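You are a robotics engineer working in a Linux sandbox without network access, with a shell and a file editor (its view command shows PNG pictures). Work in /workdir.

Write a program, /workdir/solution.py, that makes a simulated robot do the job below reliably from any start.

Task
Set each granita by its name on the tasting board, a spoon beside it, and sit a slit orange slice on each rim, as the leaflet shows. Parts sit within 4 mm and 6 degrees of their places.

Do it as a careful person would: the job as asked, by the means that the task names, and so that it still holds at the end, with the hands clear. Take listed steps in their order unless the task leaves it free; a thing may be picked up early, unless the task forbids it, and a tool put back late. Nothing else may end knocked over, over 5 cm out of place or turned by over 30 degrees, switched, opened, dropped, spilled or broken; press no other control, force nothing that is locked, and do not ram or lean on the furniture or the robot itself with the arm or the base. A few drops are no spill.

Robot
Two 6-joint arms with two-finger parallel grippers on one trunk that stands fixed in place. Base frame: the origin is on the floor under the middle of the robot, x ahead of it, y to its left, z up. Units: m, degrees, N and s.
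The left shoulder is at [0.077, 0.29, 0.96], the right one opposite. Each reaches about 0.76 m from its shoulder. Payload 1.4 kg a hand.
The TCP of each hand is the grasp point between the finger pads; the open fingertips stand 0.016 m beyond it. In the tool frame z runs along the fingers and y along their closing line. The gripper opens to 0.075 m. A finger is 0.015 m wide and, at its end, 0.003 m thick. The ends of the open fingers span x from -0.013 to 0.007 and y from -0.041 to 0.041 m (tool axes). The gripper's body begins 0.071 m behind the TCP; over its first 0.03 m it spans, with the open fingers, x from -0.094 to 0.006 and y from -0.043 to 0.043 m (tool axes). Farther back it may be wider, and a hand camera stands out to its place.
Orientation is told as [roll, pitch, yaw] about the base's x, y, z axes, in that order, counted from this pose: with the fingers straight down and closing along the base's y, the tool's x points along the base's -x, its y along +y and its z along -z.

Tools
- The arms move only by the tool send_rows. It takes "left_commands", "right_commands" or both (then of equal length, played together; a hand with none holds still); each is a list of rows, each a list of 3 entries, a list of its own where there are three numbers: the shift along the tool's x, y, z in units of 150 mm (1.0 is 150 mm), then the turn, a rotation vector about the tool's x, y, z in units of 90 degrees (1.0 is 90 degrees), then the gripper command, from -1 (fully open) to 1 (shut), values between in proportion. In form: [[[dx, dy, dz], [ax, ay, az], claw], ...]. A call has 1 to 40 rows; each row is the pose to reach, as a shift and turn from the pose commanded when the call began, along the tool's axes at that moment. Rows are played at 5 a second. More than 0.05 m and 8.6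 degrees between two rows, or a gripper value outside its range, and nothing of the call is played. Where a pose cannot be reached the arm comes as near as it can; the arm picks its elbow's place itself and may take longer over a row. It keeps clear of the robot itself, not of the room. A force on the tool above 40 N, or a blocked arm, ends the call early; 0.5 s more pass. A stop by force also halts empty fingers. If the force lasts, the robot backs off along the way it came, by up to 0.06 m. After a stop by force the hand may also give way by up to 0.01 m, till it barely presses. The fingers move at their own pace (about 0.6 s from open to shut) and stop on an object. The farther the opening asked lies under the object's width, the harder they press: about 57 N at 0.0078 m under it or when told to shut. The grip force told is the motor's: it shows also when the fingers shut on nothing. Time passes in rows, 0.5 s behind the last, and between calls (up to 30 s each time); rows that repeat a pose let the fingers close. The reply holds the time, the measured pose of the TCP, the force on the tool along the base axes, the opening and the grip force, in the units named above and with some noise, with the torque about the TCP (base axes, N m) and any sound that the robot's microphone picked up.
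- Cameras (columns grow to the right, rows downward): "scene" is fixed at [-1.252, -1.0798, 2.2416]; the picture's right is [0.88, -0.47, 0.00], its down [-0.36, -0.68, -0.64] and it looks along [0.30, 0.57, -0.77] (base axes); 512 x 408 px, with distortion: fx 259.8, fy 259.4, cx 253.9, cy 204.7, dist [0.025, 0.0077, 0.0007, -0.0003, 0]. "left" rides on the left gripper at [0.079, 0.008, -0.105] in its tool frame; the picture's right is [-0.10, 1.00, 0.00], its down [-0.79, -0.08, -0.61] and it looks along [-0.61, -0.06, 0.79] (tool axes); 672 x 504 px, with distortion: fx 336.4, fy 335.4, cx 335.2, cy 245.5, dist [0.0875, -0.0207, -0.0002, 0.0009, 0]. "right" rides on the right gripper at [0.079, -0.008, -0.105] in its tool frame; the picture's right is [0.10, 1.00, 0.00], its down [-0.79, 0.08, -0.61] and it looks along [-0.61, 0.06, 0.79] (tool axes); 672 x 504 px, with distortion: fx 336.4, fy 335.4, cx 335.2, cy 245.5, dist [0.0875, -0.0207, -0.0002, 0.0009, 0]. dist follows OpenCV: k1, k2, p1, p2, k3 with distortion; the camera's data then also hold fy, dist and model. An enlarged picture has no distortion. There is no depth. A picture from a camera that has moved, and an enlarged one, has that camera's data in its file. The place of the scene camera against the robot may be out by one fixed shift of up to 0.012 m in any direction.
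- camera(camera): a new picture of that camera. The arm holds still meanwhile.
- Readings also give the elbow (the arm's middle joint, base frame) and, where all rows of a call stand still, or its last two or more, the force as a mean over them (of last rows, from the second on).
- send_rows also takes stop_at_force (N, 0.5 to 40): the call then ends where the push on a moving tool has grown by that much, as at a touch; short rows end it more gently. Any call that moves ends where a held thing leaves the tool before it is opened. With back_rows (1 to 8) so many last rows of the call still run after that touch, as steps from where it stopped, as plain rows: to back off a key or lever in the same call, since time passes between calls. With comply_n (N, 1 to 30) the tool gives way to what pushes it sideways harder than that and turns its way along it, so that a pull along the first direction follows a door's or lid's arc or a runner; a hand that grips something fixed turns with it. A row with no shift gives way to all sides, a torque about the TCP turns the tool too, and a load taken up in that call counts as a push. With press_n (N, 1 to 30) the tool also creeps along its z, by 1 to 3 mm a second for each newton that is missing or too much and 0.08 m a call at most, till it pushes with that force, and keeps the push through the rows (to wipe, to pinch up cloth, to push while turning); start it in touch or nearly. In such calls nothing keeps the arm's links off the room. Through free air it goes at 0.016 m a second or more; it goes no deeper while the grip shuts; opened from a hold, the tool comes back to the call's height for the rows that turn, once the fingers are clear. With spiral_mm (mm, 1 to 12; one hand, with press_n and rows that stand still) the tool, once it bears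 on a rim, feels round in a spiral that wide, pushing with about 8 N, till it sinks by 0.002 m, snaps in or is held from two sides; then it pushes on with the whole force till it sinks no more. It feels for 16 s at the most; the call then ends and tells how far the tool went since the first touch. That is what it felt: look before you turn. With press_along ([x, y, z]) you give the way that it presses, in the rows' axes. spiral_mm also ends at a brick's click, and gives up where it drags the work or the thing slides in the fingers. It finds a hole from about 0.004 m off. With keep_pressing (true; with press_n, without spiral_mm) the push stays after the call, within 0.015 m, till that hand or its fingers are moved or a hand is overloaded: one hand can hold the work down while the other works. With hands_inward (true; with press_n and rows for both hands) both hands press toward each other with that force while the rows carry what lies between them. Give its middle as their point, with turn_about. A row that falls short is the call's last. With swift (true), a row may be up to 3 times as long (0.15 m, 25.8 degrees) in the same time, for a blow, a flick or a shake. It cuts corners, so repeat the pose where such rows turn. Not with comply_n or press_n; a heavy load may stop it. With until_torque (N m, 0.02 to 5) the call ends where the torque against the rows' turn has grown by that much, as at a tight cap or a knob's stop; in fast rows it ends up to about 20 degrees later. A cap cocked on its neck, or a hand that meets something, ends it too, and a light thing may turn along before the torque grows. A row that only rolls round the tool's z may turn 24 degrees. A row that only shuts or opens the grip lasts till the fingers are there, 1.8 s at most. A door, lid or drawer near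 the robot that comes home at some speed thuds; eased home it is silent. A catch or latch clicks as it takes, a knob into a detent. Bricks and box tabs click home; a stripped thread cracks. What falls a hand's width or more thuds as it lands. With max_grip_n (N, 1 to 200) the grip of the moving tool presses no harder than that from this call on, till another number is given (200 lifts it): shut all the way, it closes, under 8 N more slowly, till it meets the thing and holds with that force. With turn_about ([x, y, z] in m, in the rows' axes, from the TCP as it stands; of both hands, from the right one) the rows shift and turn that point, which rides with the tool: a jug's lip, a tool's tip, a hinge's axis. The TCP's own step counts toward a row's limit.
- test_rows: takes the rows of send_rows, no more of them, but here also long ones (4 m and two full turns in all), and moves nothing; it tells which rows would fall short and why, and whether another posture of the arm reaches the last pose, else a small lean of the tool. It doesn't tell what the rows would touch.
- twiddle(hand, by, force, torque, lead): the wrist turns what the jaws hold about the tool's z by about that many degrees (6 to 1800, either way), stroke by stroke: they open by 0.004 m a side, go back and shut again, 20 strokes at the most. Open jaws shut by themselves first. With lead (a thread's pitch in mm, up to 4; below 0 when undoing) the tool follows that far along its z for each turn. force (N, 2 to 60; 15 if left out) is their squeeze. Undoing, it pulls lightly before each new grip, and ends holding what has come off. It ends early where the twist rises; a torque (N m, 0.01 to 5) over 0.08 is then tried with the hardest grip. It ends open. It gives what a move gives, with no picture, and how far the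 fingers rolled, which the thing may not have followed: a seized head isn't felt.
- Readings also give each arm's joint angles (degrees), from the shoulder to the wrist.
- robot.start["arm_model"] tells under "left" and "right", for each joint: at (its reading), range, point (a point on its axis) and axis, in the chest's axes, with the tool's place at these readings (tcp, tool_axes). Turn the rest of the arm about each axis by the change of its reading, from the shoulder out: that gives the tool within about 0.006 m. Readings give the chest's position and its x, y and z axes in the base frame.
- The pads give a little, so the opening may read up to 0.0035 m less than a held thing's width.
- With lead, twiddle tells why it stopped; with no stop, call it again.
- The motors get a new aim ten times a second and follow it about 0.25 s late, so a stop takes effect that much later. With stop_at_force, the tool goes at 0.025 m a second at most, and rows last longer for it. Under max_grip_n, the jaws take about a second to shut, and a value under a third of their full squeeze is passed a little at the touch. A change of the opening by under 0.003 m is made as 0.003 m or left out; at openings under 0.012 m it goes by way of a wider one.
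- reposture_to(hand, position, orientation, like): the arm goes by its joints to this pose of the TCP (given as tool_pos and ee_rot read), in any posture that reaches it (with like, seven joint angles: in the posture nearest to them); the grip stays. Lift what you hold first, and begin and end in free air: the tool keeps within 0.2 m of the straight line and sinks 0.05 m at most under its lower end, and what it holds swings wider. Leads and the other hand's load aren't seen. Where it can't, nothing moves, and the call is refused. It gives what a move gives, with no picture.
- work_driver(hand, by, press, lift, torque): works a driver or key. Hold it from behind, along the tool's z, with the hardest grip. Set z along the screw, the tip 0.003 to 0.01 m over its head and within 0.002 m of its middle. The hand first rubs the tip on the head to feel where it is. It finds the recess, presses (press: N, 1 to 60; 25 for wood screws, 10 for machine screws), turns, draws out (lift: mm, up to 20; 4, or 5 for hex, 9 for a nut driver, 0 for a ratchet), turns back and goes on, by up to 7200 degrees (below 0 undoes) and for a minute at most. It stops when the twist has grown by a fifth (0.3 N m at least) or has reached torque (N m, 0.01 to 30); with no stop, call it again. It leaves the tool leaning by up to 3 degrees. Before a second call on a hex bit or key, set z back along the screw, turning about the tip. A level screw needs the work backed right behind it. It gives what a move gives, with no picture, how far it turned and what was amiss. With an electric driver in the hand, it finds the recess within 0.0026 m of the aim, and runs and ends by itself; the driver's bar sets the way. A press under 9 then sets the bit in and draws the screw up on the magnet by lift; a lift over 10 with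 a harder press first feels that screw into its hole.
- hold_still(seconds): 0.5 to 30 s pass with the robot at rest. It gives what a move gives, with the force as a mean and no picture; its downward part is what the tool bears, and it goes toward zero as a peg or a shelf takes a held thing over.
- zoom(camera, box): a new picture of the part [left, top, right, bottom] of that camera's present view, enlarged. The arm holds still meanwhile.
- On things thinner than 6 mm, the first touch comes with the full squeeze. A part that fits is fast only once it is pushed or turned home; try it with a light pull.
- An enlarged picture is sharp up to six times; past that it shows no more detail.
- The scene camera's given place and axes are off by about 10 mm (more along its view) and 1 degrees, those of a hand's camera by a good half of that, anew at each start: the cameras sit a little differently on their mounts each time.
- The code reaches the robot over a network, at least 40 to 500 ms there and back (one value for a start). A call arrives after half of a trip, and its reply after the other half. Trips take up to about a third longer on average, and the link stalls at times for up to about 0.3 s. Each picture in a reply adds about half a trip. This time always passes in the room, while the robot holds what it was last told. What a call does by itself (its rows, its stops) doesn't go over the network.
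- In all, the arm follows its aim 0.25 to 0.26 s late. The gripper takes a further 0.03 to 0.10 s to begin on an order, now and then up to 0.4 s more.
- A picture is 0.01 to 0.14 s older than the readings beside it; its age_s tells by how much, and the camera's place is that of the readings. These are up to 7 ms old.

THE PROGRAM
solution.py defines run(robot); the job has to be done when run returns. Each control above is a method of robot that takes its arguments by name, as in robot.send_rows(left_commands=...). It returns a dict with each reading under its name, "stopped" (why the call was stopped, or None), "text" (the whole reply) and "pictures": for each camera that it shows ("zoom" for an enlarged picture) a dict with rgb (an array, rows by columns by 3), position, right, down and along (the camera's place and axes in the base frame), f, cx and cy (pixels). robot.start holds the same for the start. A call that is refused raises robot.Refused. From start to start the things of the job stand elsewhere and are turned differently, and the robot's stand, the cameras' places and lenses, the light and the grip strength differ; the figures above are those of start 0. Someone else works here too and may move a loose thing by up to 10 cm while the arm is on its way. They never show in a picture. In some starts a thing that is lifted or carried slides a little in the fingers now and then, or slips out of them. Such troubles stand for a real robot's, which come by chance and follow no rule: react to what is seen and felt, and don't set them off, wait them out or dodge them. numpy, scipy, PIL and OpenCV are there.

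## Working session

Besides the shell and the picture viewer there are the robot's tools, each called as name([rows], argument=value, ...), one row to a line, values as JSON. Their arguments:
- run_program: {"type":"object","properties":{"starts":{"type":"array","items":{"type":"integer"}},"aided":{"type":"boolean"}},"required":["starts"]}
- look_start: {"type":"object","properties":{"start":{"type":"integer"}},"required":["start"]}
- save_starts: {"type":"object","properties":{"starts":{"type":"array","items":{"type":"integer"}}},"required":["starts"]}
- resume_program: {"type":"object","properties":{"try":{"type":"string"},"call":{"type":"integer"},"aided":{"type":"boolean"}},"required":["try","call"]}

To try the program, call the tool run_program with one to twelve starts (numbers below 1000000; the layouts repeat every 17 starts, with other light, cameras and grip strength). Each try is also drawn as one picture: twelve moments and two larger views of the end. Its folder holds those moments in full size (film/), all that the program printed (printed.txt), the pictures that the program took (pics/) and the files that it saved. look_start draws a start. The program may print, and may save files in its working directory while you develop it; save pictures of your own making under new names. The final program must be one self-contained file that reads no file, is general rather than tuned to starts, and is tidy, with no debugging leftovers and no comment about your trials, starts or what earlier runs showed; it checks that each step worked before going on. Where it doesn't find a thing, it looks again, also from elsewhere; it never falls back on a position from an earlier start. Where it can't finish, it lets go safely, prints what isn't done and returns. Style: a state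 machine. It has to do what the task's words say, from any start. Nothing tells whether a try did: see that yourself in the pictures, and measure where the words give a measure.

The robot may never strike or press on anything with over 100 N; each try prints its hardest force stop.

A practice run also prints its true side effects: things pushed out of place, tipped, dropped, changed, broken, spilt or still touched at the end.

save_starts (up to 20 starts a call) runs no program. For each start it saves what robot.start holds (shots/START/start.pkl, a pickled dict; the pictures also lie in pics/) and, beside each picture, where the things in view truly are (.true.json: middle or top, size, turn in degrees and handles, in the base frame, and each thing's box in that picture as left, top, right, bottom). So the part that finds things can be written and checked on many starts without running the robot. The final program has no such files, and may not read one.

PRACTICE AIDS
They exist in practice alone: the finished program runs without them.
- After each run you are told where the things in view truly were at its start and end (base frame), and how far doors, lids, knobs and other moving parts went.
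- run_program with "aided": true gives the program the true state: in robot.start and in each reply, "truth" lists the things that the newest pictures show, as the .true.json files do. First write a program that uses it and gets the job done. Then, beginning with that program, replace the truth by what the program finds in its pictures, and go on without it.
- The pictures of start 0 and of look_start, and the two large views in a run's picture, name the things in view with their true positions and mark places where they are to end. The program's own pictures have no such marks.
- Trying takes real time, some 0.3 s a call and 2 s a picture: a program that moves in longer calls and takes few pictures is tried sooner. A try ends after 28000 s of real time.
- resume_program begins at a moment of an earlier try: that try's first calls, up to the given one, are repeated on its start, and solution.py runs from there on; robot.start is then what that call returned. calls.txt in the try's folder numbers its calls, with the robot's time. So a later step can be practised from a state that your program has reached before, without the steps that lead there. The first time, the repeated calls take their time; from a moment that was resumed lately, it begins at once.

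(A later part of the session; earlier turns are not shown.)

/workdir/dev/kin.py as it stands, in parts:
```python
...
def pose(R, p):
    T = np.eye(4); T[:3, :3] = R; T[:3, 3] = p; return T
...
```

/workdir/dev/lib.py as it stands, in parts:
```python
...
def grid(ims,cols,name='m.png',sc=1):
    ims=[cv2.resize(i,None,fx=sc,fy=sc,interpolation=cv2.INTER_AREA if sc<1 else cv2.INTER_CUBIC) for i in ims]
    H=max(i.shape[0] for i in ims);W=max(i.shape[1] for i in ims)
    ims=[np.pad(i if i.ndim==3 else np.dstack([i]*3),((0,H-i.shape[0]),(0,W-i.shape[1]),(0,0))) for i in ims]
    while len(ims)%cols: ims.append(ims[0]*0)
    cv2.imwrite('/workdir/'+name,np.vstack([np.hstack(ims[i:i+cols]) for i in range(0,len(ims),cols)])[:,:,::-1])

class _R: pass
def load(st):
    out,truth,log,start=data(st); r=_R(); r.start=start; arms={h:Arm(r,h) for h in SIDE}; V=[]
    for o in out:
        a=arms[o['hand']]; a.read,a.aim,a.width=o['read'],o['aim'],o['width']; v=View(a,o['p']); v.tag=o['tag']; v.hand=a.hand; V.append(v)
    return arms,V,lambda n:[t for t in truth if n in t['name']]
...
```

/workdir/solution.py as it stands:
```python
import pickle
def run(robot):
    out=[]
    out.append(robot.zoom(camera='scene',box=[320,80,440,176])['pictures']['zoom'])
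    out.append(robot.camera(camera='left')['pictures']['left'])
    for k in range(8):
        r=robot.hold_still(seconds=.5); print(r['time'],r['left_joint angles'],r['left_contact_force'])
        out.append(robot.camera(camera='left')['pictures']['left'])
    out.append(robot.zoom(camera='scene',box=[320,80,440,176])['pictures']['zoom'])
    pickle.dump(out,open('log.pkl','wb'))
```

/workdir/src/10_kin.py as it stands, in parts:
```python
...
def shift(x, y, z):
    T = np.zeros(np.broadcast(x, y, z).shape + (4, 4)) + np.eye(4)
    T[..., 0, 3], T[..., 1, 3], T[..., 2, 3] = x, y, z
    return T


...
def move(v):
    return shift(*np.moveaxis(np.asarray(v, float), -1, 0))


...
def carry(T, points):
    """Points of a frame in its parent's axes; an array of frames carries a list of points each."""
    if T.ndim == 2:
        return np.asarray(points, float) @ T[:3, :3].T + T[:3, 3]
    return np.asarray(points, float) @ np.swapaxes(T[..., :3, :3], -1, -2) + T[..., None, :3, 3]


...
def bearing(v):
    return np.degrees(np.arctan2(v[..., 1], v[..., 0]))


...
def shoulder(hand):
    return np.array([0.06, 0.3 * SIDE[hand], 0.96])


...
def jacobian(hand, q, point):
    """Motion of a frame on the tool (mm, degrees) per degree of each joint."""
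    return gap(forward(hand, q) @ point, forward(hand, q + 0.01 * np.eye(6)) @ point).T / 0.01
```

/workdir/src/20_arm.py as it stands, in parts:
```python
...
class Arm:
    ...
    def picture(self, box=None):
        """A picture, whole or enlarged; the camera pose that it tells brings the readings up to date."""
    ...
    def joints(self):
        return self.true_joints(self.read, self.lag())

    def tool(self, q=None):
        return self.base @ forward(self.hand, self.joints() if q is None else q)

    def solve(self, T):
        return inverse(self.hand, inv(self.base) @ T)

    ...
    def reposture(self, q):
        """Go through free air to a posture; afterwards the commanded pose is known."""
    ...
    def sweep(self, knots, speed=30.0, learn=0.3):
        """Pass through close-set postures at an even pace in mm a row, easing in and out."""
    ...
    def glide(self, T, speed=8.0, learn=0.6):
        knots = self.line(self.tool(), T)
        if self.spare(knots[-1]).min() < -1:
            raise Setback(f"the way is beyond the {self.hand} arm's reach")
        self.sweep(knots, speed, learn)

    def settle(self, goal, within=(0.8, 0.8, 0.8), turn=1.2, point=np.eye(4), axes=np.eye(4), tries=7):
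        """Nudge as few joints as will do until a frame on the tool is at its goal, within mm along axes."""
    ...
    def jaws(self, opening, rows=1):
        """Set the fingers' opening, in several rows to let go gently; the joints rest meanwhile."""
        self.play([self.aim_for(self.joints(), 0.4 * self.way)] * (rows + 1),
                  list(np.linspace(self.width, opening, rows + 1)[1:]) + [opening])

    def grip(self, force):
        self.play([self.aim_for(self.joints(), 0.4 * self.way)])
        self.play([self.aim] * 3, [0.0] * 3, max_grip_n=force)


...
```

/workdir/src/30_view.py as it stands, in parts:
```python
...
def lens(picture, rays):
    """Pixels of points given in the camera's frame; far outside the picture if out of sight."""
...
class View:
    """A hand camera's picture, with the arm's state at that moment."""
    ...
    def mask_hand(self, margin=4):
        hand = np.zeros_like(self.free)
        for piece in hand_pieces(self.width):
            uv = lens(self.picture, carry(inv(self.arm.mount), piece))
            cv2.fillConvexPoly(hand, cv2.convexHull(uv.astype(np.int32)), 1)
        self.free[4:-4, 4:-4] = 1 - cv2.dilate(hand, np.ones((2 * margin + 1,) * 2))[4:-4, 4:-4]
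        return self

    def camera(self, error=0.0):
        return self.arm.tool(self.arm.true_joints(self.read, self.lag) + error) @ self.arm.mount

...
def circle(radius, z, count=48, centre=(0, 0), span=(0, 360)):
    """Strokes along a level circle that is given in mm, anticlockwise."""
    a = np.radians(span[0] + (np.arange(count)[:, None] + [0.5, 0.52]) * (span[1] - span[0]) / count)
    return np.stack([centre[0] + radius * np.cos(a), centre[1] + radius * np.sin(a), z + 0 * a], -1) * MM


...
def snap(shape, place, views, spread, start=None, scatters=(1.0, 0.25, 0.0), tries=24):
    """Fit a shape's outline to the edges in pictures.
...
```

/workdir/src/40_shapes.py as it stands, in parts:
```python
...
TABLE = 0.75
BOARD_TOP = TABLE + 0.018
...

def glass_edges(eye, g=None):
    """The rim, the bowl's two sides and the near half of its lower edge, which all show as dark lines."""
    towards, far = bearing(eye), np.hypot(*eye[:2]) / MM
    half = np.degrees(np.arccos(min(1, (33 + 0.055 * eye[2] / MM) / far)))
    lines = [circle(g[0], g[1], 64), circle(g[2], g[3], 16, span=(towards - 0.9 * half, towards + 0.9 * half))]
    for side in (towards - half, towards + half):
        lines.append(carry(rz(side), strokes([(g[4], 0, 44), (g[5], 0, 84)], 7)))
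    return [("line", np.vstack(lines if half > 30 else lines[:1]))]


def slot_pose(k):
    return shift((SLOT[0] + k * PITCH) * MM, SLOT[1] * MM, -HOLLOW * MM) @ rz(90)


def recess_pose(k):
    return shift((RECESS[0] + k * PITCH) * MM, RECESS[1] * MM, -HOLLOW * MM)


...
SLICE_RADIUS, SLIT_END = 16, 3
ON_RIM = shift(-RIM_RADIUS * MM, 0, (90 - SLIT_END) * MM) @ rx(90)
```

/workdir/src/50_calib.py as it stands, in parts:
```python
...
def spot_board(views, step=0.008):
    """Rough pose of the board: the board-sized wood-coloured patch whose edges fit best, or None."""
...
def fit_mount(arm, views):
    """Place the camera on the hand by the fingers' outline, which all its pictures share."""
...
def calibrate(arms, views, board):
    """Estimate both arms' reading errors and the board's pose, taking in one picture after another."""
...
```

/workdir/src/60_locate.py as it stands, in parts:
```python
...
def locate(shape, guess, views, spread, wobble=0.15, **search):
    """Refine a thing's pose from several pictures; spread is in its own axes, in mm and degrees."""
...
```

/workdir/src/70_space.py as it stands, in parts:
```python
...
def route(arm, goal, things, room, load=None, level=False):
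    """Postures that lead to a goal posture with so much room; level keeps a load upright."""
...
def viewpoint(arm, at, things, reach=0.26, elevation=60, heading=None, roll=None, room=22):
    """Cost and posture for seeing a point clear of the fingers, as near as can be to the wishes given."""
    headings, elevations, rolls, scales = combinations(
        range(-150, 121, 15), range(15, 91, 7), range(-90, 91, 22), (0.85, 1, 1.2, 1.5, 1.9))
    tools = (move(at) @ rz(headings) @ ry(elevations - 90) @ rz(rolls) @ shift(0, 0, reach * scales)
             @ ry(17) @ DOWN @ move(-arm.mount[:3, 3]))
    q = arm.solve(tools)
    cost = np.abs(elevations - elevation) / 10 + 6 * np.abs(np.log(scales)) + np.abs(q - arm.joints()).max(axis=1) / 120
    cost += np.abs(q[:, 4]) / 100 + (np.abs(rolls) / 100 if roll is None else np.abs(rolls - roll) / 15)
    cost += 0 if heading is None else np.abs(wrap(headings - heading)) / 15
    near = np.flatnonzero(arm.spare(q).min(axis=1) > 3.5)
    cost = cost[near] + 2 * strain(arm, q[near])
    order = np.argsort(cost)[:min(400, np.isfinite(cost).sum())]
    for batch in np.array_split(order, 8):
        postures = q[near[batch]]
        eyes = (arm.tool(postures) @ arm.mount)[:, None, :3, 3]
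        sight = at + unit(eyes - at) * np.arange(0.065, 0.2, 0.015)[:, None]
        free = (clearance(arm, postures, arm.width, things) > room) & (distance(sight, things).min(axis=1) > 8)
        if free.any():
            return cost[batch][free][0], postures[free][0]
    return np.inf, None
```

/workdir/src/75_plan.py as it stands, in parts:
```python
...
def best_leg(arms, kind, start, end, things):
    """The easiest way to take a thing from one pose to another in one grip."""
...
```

```bash
cd /workdir && python3 - <<'E'
s=open('src/40_shapes.py').read()
s=s.replace("def glass_edges(eye, g=None):","def glass_edges(eye, g=(37, 89.5, 33.5, 46, 35, 37.3)):")
s+='''

def slice_outline(eye):
    """The peel's silhouette, anticlockwise as the eye sees it."""
    ring = circle(SLICE_RADIUS, 0, 48, span=(-72, 252))
    facing = np.sum(ring[:, 0] * (eye - ring[:, 0]), axis=1) > 0
    ring[..., 2] = np.where(facing, -1.5, 1.5)[:, None] * np.sign(eye[2]) * MM
    return [("peel", ring if eye[2] > 0 else ring[:, ::-1])]
'''
open('src/40_shapes.py','w').write(s)
s=open('src/70_space.py').read()
s=s.replace('''    "link":''','''    "unseen": [((-1500, -1500, 0), (1500, 1500, 112))],
    "link":''')
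open('src/70_space.py','w').write(s)
E
cat > src/80_job.py <<'E'


# ---------------------------------------------------------------- the job

class Thing:
    def __init__(self, kind, pose, place=None):
        self.kind, self.pose, self.place = kind, pose, place


class Cell:
    """The two arms and what is known of the table."""

    def __init__(self, robot):
        self.arms = [Arm(robot, hand) for hand in SIDE]
        self.lenses = {arm: robot.start["pictures"][arm.hand] for arm in self.arms}
        self.board, self.things, self.active = None, [], None

    def obstacles(self, but=()):
        known = [(thing.kind, thing.pose) for thing in self.things if thing not in but]
        leaflet = self.board @ shift(0, 0.095, TABLE - BOARD_TOP) @ rx(-10)
        return [("board", self.board), ("leaflet", leaflet)] + (known or [("unseen", shift(0, 0, TABLE))])

    def parked(self, arm):
        return np.array([SIDE[arm.hand] * 30, -20, 100, 75, 0, 0])

    def travel(self, arm, q, room=22, **carrying):
        """Take an arm to a posture, once the other one is out of the way."""
        if self.active not in (None, arm):
            self.travel(self.active, self.parked(self.active))
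        self.active = arm
        arm.sweep(route(arm, q, self.obstacles(), room, **carrying), 36)

    def look(self, arm, points=None, margin=12):
        """A view from where the hand is, enlarged on some points if they are given."""
        box = None
        if points is not None:
            whole = self.lenses[arm]
            size = np.array(whole["rgb"].shape[1::-1])
            uv = np.clip(lens(whole, carry(inv(arm.tool() @ arm.mount), points)), 0, size)
            half = size / 2 * max(1 / 6, *(np.ptp(uv, axis=0) + 2 * margin) / size)
            centre = np.clip((uv.min(axis=0) + uv.max(axis=0)) / 2, half, size - half)
            if half[0] < 0.36 * size[0]:
                box = np.r_[centre - half, centre + half].astype(int).tolist()
        return View(arm, arm.picture(box)).mask_hand()

    def get_bearings(self):
        views = {arm: [] for arm in self.arms}
        for arm in self.arms:
            arm.reposture(self.parked(arm))
        for arm in self.arms:
            for swing in (20, -10, -35):
                arm.sweep(np.linspace(arm.joints(), [SIDE[arm.hand] * swing, 15, 66, 78, 0, 0], 8), 36)
                views[arm].append(self.look(arm).mask_hand(14))
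            arm.sweep(np.linspace(arm.joints(), self.parked(arm), 8), 36)
        surveys = sum(views.values(), [])
        self.board = spot_board(surveys)
        for arm in self.arms:
            s, ahead = SIDE[arm.hand], bearing(self.board[:3, 1])
            for x, y, reach, elevation, heading, roll in (
                    (30, 0, 0.42, 50, -20, 15), (140, 0, 0.3, 50, 0, 0), (140, -30, 0.32, 28, 5, 0),
                    (20, -20, 0.3, 35, -25, 0), (-60, -30, 0.32, 35, -20, 0), (60, -30, 0.3, 40, 15, -25),
                    (80, -90, 0.3, 70, None, -80), (80, -90, 0.3, 70, None, 80)):
                _, q = viewpoint(arm, carry(self.board, [-s * x * MM, y * MM, 0]), self.obstacles(), reach, elevation,
                                 None if heading is None else ahead + s * heading, s * roll, 30)
                if q is not None:
                    self.travel(arm, q, 30)
                    views[arm].append(self.look(arm))
            fit_mount(arm, views[arm])
        close = [view for pair in itertools.zip_longest(*views.values()) for view in pair if view and view not in surveys]
        self.board, matched = calibrate(self.arms, close, self.board)
        self.views = surveys + close
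E
sed -i 's/(distance(sight, things).min(axis=1) > 8)/(distance(sight, seen).min(axis=1) > 8)/; s/^    order = np.argsort(cost)\[:min(400/    seen = [thing for thing in things if thing[0] != "unseen"]\n&/' src/70_space.py
cat > dev/log.py <<'E'


import pickle
np.set_printoptions(precision=2,suppress=True,linewidth=170)
LOG=dict(views=[],moves=[],truth={})
CAL='offset gain droop wind_up base mount'.split()
_vi=View.__init__
def _vinit(s,arm,p):
    _vi(s,arm,p); s.n=len(LOG['views']); LOG['views'].append(dict(hand=arm.hand,p=p,read=arm.read.copy(),aim=arm.aim.copy(),width=arm.width,tag=LOG.get('tag'),truth=dict(LOG['truth']),call=LOG.get('calls')))
View.__init__=_vinit
_fo=Arm.follow
def _follow(s,path,learn=0.,urge=0.):
    b=s.joints(); r=_fo(s,path,learn,urge); LOG['moves'].append(dict(tag=LOG.get('tag'),hand=s.hand,before=b,goal=np.array(path[-1]),n=len(path),after=s.joints(),aim=s.aim.copy(),read=s.read.copy(),sag=s.sag.copy(),friction=s.friction.copy(),way=s.way.copy(),weight=s.weight,learn=learn,call=LOG.get('calls'))); return r
Arm.follow=_follow
class Spy:
    def __init__(s,r): s.r=r; s.start=r.start; s.Refused=r.Refused; s.note(r.start); LOG['calls']=0
    def note(s,r):
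        LOG['last']=r
        for t in r.get('truth') or []:
            for k in [k for k,o in LOG['truth'].items() if o['name']==t['name'] and ('granita' in t['name'] or np.linalg.norm(np.subtract(o['centre'],t['centre']))<.015)]: del LOG['truth'][k]
            LOG['truth'][(t['name'],*t['centre'])]=t
        return r
    def __getattr__(s,n):
        def f(**k): LOG['calls']+=1; return s.note(getattr(s.r,n)(**k))
        return f
def truth(n): return [t for t in LOG['truth'].values() if n in t['name']]
def tag(t): LOG['tag']=t; print(f"[{LOG['calls']}] {t}")
def dump(c,robot):
    pickle.dump(dict(views=LOG['views'],moves=LOG['moves'],start=robot.start,board=c.board,cal={a.hand:{k:getattr(a,k) for k in CAL} for a in c.arms},extra=LOG.get('extra')),open('log.pkl','wb'))
E
cat > dev/e6.py <<'E'
def run(robot):
    robot=Spy(robot); c=Cell(robot)
    try: work(c,robot)
    finally: dump(c,robot)
def work(c,robot):
    tag('cal'); c.get_bearings(); B=c.board
    print([round(float(v.fit.match),2) for v in c.views if hasattr(v,'fit')])
    at=lambda t,z,dy=0:move(t['centre'][:2]+[z])@rz(t['yaw']+dy)
    W=B@inv(at(truth('tasting board')[0],.768)); print('W',gap(inv(W)@B,B))
    sp=[Thing('spoon',W@at(t,t['centre'][2]-.004,180)) for t in truth('tasting spoon')]
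    gl=[Thing('glass',W@at(truth(n)[0],.75)) for n in ['passion','raspberry','mint','coffee']]
    rail=W@at(truth('garnish rail')[0],.75)
    sl=[Thing('slice',rail@shift(x,0,.031)@rz(90)@rx(90)) for x in (-.054,-.018,.018,.054)]
    c.things=sp+gl+sl+[Thing('rail',rail),Thing('rest',W@at(truth('spoon rest')[0],.75))]
    SH=dict(spoon=spoon_edges,glass=lambda e:[('line',circle(37,89.5,64))],slice=slice_outline)
    pts=lambda t,T:carry(T,np.vstack([l[:,0] for k,l in SH[t.kind](UP)]+[circle(36,0)[:,0]]*(t.kind=='glass')))
    def tr(n,near):
        T=sorted([t for t in LOG['last'].get('truth') or [] if n in t['name']],key=lambda t:np.linalg.norm(t['centre']-near[:3,3]))[:1]
        for t in T: print('   truth',carry(inv(B)@W,t['centre'])/MM,t['yaw']-truth('tasting board')[0]['yaw'],t['tilt'])
    def do(cands,goal,name,force,weight):
        leg,t=min([(best_leg(c.arms,t.kind,t.pose,goal,c.obstacles([t])),t) for t in cands],key=lambda x:x[0].cost); a=leg.arm; k=t.kind
        tag(k+' look'); print(a.hand,leg.cost); vs=[]
        for e,hd in ((60,35),(50,-30)):
            _,q=viewpoint(a,pts(t,t.pose).mean(0),c.obstacles([t]),.24,e,hd+bearing(t.pose[:3,3]-shoulder(a.hand))); c.travel(a,q); vs.append(c.look(a,pts(t,t.pose),25))
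        P,f=locate(SH[k],t.pose,vs,dict(spoon=[4,4,1,1,1,3],glass=[4,4,1,.1,.1,.01],slice=[3,1.5,3,5,5,.01])[k]); print(f.x,f.match); t.pose=P
        leg=best_leg([a],k,t.pose,goal,c.obstacles([t])); S=inv(t.pose)@leg.start; up=shift(0,0,HOVER[k]); G=leg.start@leg.grip
        a.jaws(GRIPS[k].opening); tag(k+' hover'); c.travel(a,a.solve(up@G)); print(gap(a.tool(),up@G),a.settle(up@G,(.8,.8,2)))
        P,f=locate(SH[k],t.pose,[c.look(a,pts(t,t.pose))],[1.5,1.5,1.5,.3,.3,.3]); print(gap(t.pose,P),f.match,f.seen); c.look(a)
        if f.match>.5 and f.seen>.3: G=P@S@leg.grip
        a.settle(up@G,(.8,.8,2)); tag(k+' down'); a.glide(shift(0,0,.004)@G); print(gap(a.tool(),G)); print(a.settle(G,(1,1,1)),gap(a.tool(),G)); c.look(a,pts(t,t.pose))
        tag(k+' grip'); a.grip(force); print(a.width,LOG['last'][a.hand+'_finger_force'],gap(a.tool(),G)); c.look(a,pts(t,t.pose)); tr(name,t.pose)
        H=inv(a.tool())@G@inv(leg.grip); c.things.remove(t); a.weight,a.load_at=weight,H@shift(0,0,.05)
        tag(k+' lift'); a.glide(up@G); print(a.width,gap(a.tool(),up@G),a.solve(up@G)-a.joints(),jacobian(a.hand,a.joints(),a.load_at)[2]*MM*57.3); print(a.settle(up@G,(2,2,2)),a.sag)
        c.look(a,pts(t,a.tool()@H),25); print(carry(inv(B),(a.tool()@H)[:3,3])/MM); tr(name,a.tool()@H)
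        E=leg.end@inv(H); tag(k+' carry'); c.travel(a,a.solve(up@E),load=pts(t,H),level=k=='glass'); print(a.width,gap(a.tool(),up@E),a.settle(up@leg.end,(.8,.8,2),point=H))
        v=c.look(a); f=snap(board_edges,lambda x,v:inv(v.camera(x))@B,[v],JITTER*5); print('board',f.x,f.match,gap(a.tool(),a.tool(a.joints()+f.x)))
        c.look(a,pts(t,a.tool()@H),25); tr(name,a.tool()@H)
        tag(k+' set'); a.glide(shift(0,0,.007)@E); print(a.settle(shift(0,0,.007)@leg.end,(.8,.8,2),point=H)); c.look(a,pts(t,a.tool()@H),25); a.glide(E,learn=0); print(gap(a.tool(),E)); c.look(a,pts(t,a.tool()@H),25); tr(name,a.tool()@H)
        a.weight=0; tag(k+' release'); a.jaws(GRIPS[k].opening,3); print(gap(a.tool(),E)); a.glide(up@E); t.pose=leg.end; c.things.append(t)
        c.look(a,pts(t,t.pose),25); print(carry(inv(B),goal[:3,3])/MM); tr(name,goal); a.glide(shift(0,0,.015)@up@E); c.travel(a,viewpoint(a,goal[:3,3],c.obstacles([t]),.3)[1]); a.jaws(OPEN); c.look(a,pts(t,t.pose),25); tr(name,goal)
    do(sp,B@slot_pose(2),'spoon',25,0)
    do(gl[2:3],B@recess_pose(2),'mint',30,1.)
    do(sl,B@recess_pose(2)@ON_RIM,'slit',4,0)
E
cat > build.sh <<'E'
#!/bin/sh
# ./build.sh [extra dev files]
cd /workdir && cat src/*.py "$@" > solution.py && python3 -m py_compile solution.py
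E
chmod +x build.sh; ./build.sh dev/log.py dev/e6.py && echo ok
```

```text
ok
```

run_program(starts=[0], aided=true)

```text
start 0: the program ran to its end; ended at 325 s after 185 calls; force stops 0; side effects: none; picture: runs/011_start0/film.png
truly, at the start (base frame, m): tasting board middle [0.637, -0.107, 0.759], turned -90.0 degrees; tasting spoon middle [0.468, -0.172, 0.768], turned 174.0 degrees; passion fruit granita middle [0.484, -0.437, 0.803], turned -123.0 degrees; slit orange slice middle [0.486, 0.105, 0.781], turned 74.0 degrees; tasting spoon middle [0.464, -0.212, 0.768], turned 174.0 degrees; raspberry granita middle [0.629, 0.365, 0.803], turned 86.0 degrees; slit orange slice middle [0.477, 0.07, 0.781], turned 74.0 degrees; tasting spoon middle [0.46, -0.251, 0.768], turned 174.0 degrees; mint granita middle [0.725, -0.45, 0.803], turned -148.0 degrees; slit orange slice middle [0.467, 0.036, 0.781], turned 74.0 degrees; tasting spoon middle [0.456, -0.291, 0.768], turned 174.0 degrees; coffee granita middle [0.602, 0.201, 0.803], turned -167.0 degrees; slit orange slice middle [0.457, 0.001, 0.781], turned 74.0 degrees; garnish rail middle [0.472, 0.054, 0.767], turned -106.0 degrees; spoon rest middle [0.462, -0.231, 0.757], turned -96.0 degrees; orange slice middle [0.47, -0.732, 0.767], turned -90.0 degrees
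truly, at the end (base frame, m): tasting board middle [0.637, -0.107, 0.759], turned -90.0 degrees; tasting spoon middle [0.468, -0.172, 0.768], turned 174.0 degrees; passion fruit granita middle [0.484, -0.437, 0.803], turned -123.0 degrees; slit orange slice middle [0.481, 0.099, 0.781], turned 162.0 degrees; tasting spoon middle [0.638, -0.197, 0.768], turned -180.0 degrees; raspberry granita middle [0.629, 0.365, 0.803], turned 86.0 degrees; slit orange slice middle [0.47, 0.065, 0.781], turned 162.0 degrees; mint granita middle [0.656, -0.139, 0.82], turned -155.0 degrees; slit orange slice middle [0.644, -0.108, 0.86], turned 28.0 degrees; coffee granita middle [0.602, 0.201, 0.803], turned -167.0 degrees; slit orange slice middle [0.448, -0.004, 0.781], turned -16.0 degrees; spoon rest middle [0.462, -0.231, 0.757], turned -96.0 degrees; garnish rail middle [0.465, 0.049, 0.767], turned -108.0 degrees; leaflet middle [0.846, -0.06, 0.883], turned -90.0 degrees
truly, parts that move: gift box right inner wall turns from 90 (shut) to 0 (open) degrees: -0 at the start, -0 to -0 on the way, -0 at the end
[-0.53  1.02 -1.95 -0.02  0.2   0.15]
[90.  0. -4.]
   truth [90.  1.  0.] -90.0 2
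   truth [90.  1.  0.] -90.0 2
[95] glass look
right 0.4349111588229354
[ 3.04  0.11 -2.38  0.02 -0.02 -0.    0.16  0.16 -0.02  0.04] 0.7738322909495465
[102] glass hover
[-0.11  1.38 -0.7  -0.03  0.16  0.12] 0.6286198163185652
[-1.49  0.51 -0.37 -0.09 -0.43  0.  ] 0.6689885997566685 1.0
[111] glass down
[ 0.36 -0.44 -4.96 -0.06 -0.02 -0.14]
0.6735678003598755 [ 0.67  0.1  -0.24  0.09  0.12  0.06]
[114] glass grip
0.0034 29.9 [-0.12 -0.18 -0.59  0.26  0.35  0.02]
   truth [342.  87.  36.] -60.0 0
[117] glass lift
0.0036 [ 4.83 -0.99  8.25 -0.78 -1.42  0.17] [ 0.09 -0.23 -0.56 -0.68 -0.25  0.43] [ 0.   -0.65 -0.41 -0.16 -0.01  0.03]
0.7662123838412249 [ 0.05 -0.76  0.27 -0.79  0.08  0.19]
[344.57  81.09   4.17]
   truth [339.  85.  59.] -60.0 2
[120] glass carry
0.0036 [  8.58 -10.12  10.19   0.03  -1.55  -1.24] 0.8770261533143087
board [0.11 0.09 0.05 0.06 0.09 0.04] 0.7880270748774847 [-0.91  1.15 -1.49 -0.05  0.21  0.2 ]
   truth [31. 19. 74.] -66.0 3
[126] glass set
0.38617402093320524
[-1.   -1.39 -2.49 -0.28  0.61 -0.2 ]
   truth [30. 21. 53.] -66.0 2
[136] glass release
[-1.89 -1.81 -3.61 -0.03  1.02 -0.13]
[34. 18. -4.]
   truth [31. 19. 52.] -65.0 7
   truth [31. 19. 52.] -65.0 7
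[143] slice look
right 1.1742900883937193
[ 0.29  0.23 -2.53  4.07 -1.02 -0.    0.02  0.06 -0.09 -0.02] 0.5638082021368623
[149] slice hover
[ 1.24  0.01  3.47  0.23 -0.31  0.36] 0.9448964353579448
[-0.36 -0.07 -1.38  0.01 -0.    0.  ] 0.39421312968508954 0.9583333333333334
[158] slice down
[ 2.64 -2.13 -0.36  0.27 -0.63 -0.49]
0.7078732049820013 [-0.71 -0.26 -0.23 -0.15  0.32  0.45]
[162] slice grip
0.026 6.7 [-0.82 -0.43 -0.34 -0.19  0.34  0.37]
   truth [-142. -170.   14.] -39.0 89
[165] slice lift
0.0256 [ 4.42  1.37  4.75  0.42 -0.79 -0.37] [-0.11 -0.05 -0.64 -0.17 -0.33  0.12] [ 0.   -0.46 -0.28 -0.18 -0.02  0.05]
0.9436339610882083 [-0.03 -0.25 -0.19 -0.02  0.22  0.09]
[-145.48 -168.17   42.84]
   truth [-141. -169.   44.] -25.0 89
[168] slice carry
0.0256 [-2.11 -3.94  1.65 -0.31 -0.47 -1.49] 0.7681131729083378
board [-0.04 -0.03 -0.06 -0.05  0.06  0.25] 0.7143362914903969 [ 0.53 -0.26  0.89 -0.1  -0.01  0.1 ]
   truth [ -2.  14. 111.] -90.0 85
[172] slice set
0.7914735849462972
[-0.64 -0.43 -3.86 -0.01  0.67  0.42]
   truth [-2. 15. 88.] 264.0 86
[178] slice release
[-1.2  -0.3  -3.78 -0.13  0.75  0.39]
[-3. 18. 83.]
   truth [ 1.  9. 93.] 125.0 118
   truth [ 1.  7. 92.] 118.0 128
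```

```bash
cd /workdir && head -32 runs/011_start0/printed.txt; cat >> dev/lib.py <<'E'
def run_log(name):
    L=pickle.load(open(glob.glob(f'/workdir/runs/{name}*/log.pkl')[0] if '_' not in name else f'/workdir/runs/{name}/log.pkl','rb')); r=_R(); r.start=L['start']; arms={h:Arm(r,h) for h in SIDE}
    for h,a in arms.items(): a.__dict__.update(L['cal'][h])
    def view(i):
        o=L['views'][i]; a=arms[o['hand']]; a.read,a.aim,a.width=o['read'],o['aim'],o['width']; p=dict(o['p'])
        if p['rgb'].ndim<3: p['rgb']=cv2.imdecode(p['rgb'],1)
        v=View(a,p).mask_hand(); v.tag=o['tag']; v.o=o; return v
    return L,arms,view
def show(view,idx,cols=3,sc=.66):
    ims=[]
    for i in idx:
        v=view(i); im=np.ascontiguousarray(v.picture['rgb'][::-1,::-1]); cv2.putText(im,f'{i} {v.tag}',(5,22),0,.8,(0,255,255),2); ims.append(im)
    grid(ims,cols,sc=sc)
if os.path.exists('/workdir/m.png'): os.remove('/workdir/m.png')
E
cat > sv.py <<'E'
exec(open('/workdir/dev/lib.py').read())
L,arms,view=run_log(sys.argv[1])
if len(sys.argv)==2: print([(i,o['tag']) for i,o in enumerate(L['views']) if o['tag']!='cal'])
else: show(view,list(map(int,sys.argv[4:])),int(sys.argv[2]),float(sys.argv[3]))
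E
python3 sv.py 011
```

```text
[0] cal
[0.87, 0.88, 0.91, 0.92, 0.87, 0.88, 0.9, 0.89, 0.88, 0.9, 0.88, 0.9, 0.89, 0.89, 0.89, 0.9]
W [-3.74  2.19  0.    0.    0.    0.36]
[54] spoon look
right 1.8903432032207592
[-1.55  1.4   1.16  0.34 -1.05 -0.46 -0.04 -0.01 -0.06  0.02] 0.8381007157020206
[60] spoon hover
[ 3.1   0.05  2.69  0.11 -0.63 -0.13] 0.9530958997232275
[-1.19  0.28  0.15  0.03  0.01 -0.01] 0.8504824536415792 0.9519230769230769
[69] spoon down
[ 0.71  0.36 -2.09  0.18  0.01 -0.14]
0.8688918858490435 [ 0.8   0.24  0.87  0.16 -0.07  0.05]
[74] spoon grip
0.004 24.8 [0.15 0.18 0.49 0.14 0.13 0.01]
   truth [ 105. -173.    0.] 264.0 2
[77] spoon lift
0.004 [ 0.54  0.8  -0.1   0.14 -0.02  0.07] [ 0.03  0.11 -0.12 -0.03  0.13 -0.04] [ 0.   -0.39 -0.28 -0.1  -0.02 -0.  ]
0.4005020149552424 [-0.01 -0.4  -0.26 -0.28  0.1  -0.  ]
[ 104.1  -176.16   17.68]
   truth [ 105. -174.   20.] 264.0 2
[79] spoon carry
0.004 [-0.69 -1.59 -2.12 -0.25  0.41 -0.36] 0.9552396240779942
board [ 0.06  0.03 -0.13  0.04  0.02  0.03] 0.8312932675474318 [ 0.34  0.71  0.37  0.01 -0.06  0.09]
   truth [88.  1. 20.] -89.0 1
[84] spoon set
0.9366048402970062
[ 0.11  0.81 -1.93 -0.01  0.06  0.17]
   truth [90.  1.  1.] -90.0 1
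[88] spoon release
[-0.53  1.02 -1.95 -0.02  0.2   0.15]
[90.  0. -4.]
   truth [90.  1.  0.] -90.0 2
[(24, 'spoon look'), (25, 'spoon look'), (26, 'spoon hover'), (27, 'spoon hover'), (28, 'spoon down'), (29, 'spoon grip'), (30, 'spoon lift'), (31, 'spoon carry'), (32, 'spoon carry'), (33, 'spoon set'), (34, 'spoon set'), (35, 'spoon release'), (36, 'spoon release'), (37, 'glass look'), (38, 'glass look'), (39, 'glass hover'), (40, 'glass hover'), (41, 'glass down'), (42, 'glass grip'), (43, 'glass lift'), (44, 'glass carry'), (45, 'glass carry'), (46, 'glass set'), (47, 'glass set'), (48, 'glass release'), (49, 'glass release'), (50, 'slice look'), (51, 'slice look'), (52, 'slice hover'), (53, 'slice hover'), (54, 'slice down'), (55, 'slice grip'), (56, 'slice lift'), (57, 'slice carry'), (58, 'slice carry'), (59, 'slice set'), (60, 'slice set'), (61, 'slice release'), (62, 'slice release')]
```

```bash
cd /workdir && python3 sv.py 011 4 .56 26 29 31 34 40 42 44 47 48 52 54 55 56 58 60 61
```

```text
(no output)
```

View /workdir/m.png

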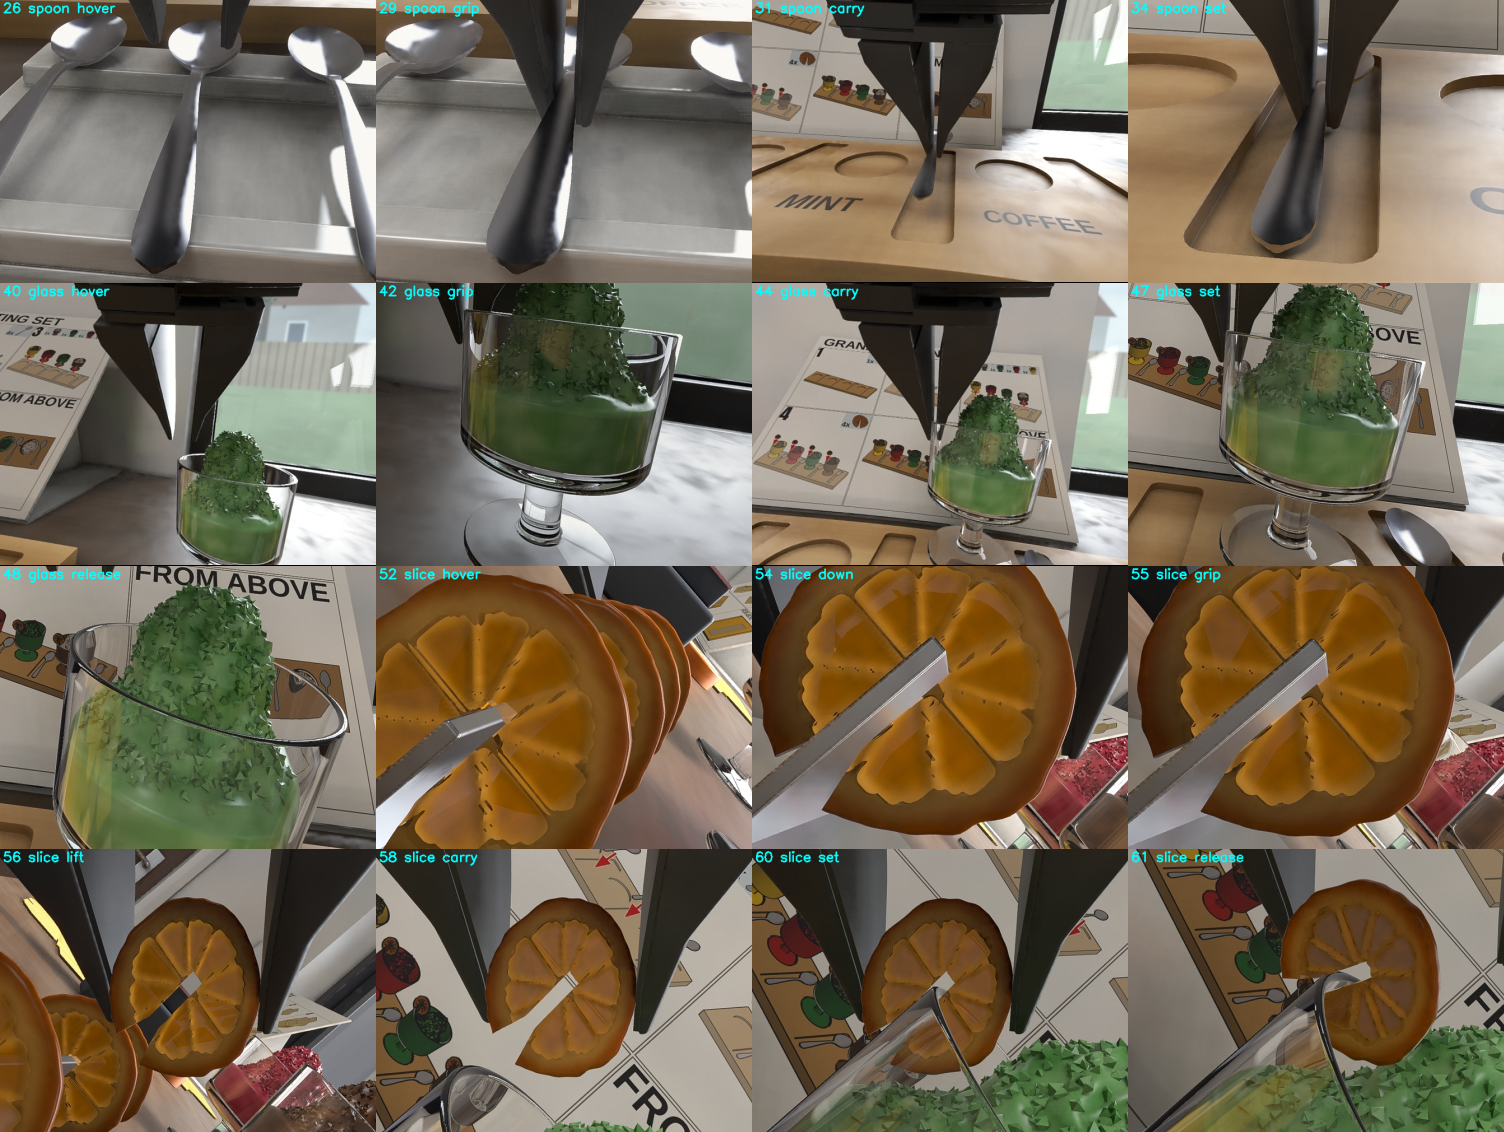

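```bash
cd /workdir; ls; wc -l src/*.py dev/*.py; cat build.sh
```

```text
__pycache__
a.txt
b.txt
build.sh
dev
km.py
lay.png
lay.py
lay2.py
m.png
mont.py
pics
runs
shots
solution.py
src
start0
sv.py
t.py
  144 src/10_kin.py
  199 src/20_arm.py
  183 src/30_view.py
  104 src/40_shapes.py
   92 src/50_calib.py
   14 src/60_locate.py
  124 src/70_space.py
   64 src/75_plan.py
   71 src/80_job.py
   64 dev/ba.py
   37 dev/ba2.py
   11 dev/cal.py
   22 dev/e1.py
   29 dev/e2.py
   32 dev/e3.py
   26 dev/e4.py
   59 dev/e5.py
   43 dev/e6.py
   38 dev/expl.py
   28 dev/fake.py
   30 dev/feas.py
   56 dev/fing.py
   13 dev/free.py
   35 dev/gb.py
   30 dev/geo.py
   32 dev/geo2.py
   67 dev/kin.py
  134 dev/kin_old.py
   46 dev/lib.py
   29 dev/log.py
   10 dev/meas.py
   34 dev/tools.py
 1900 total
#!/bin/sh
# ./build.sh [extra dev files]
cd /workdir && cat src/*.py "$@" > solution.py && python3 -m py_compile solution.py
```

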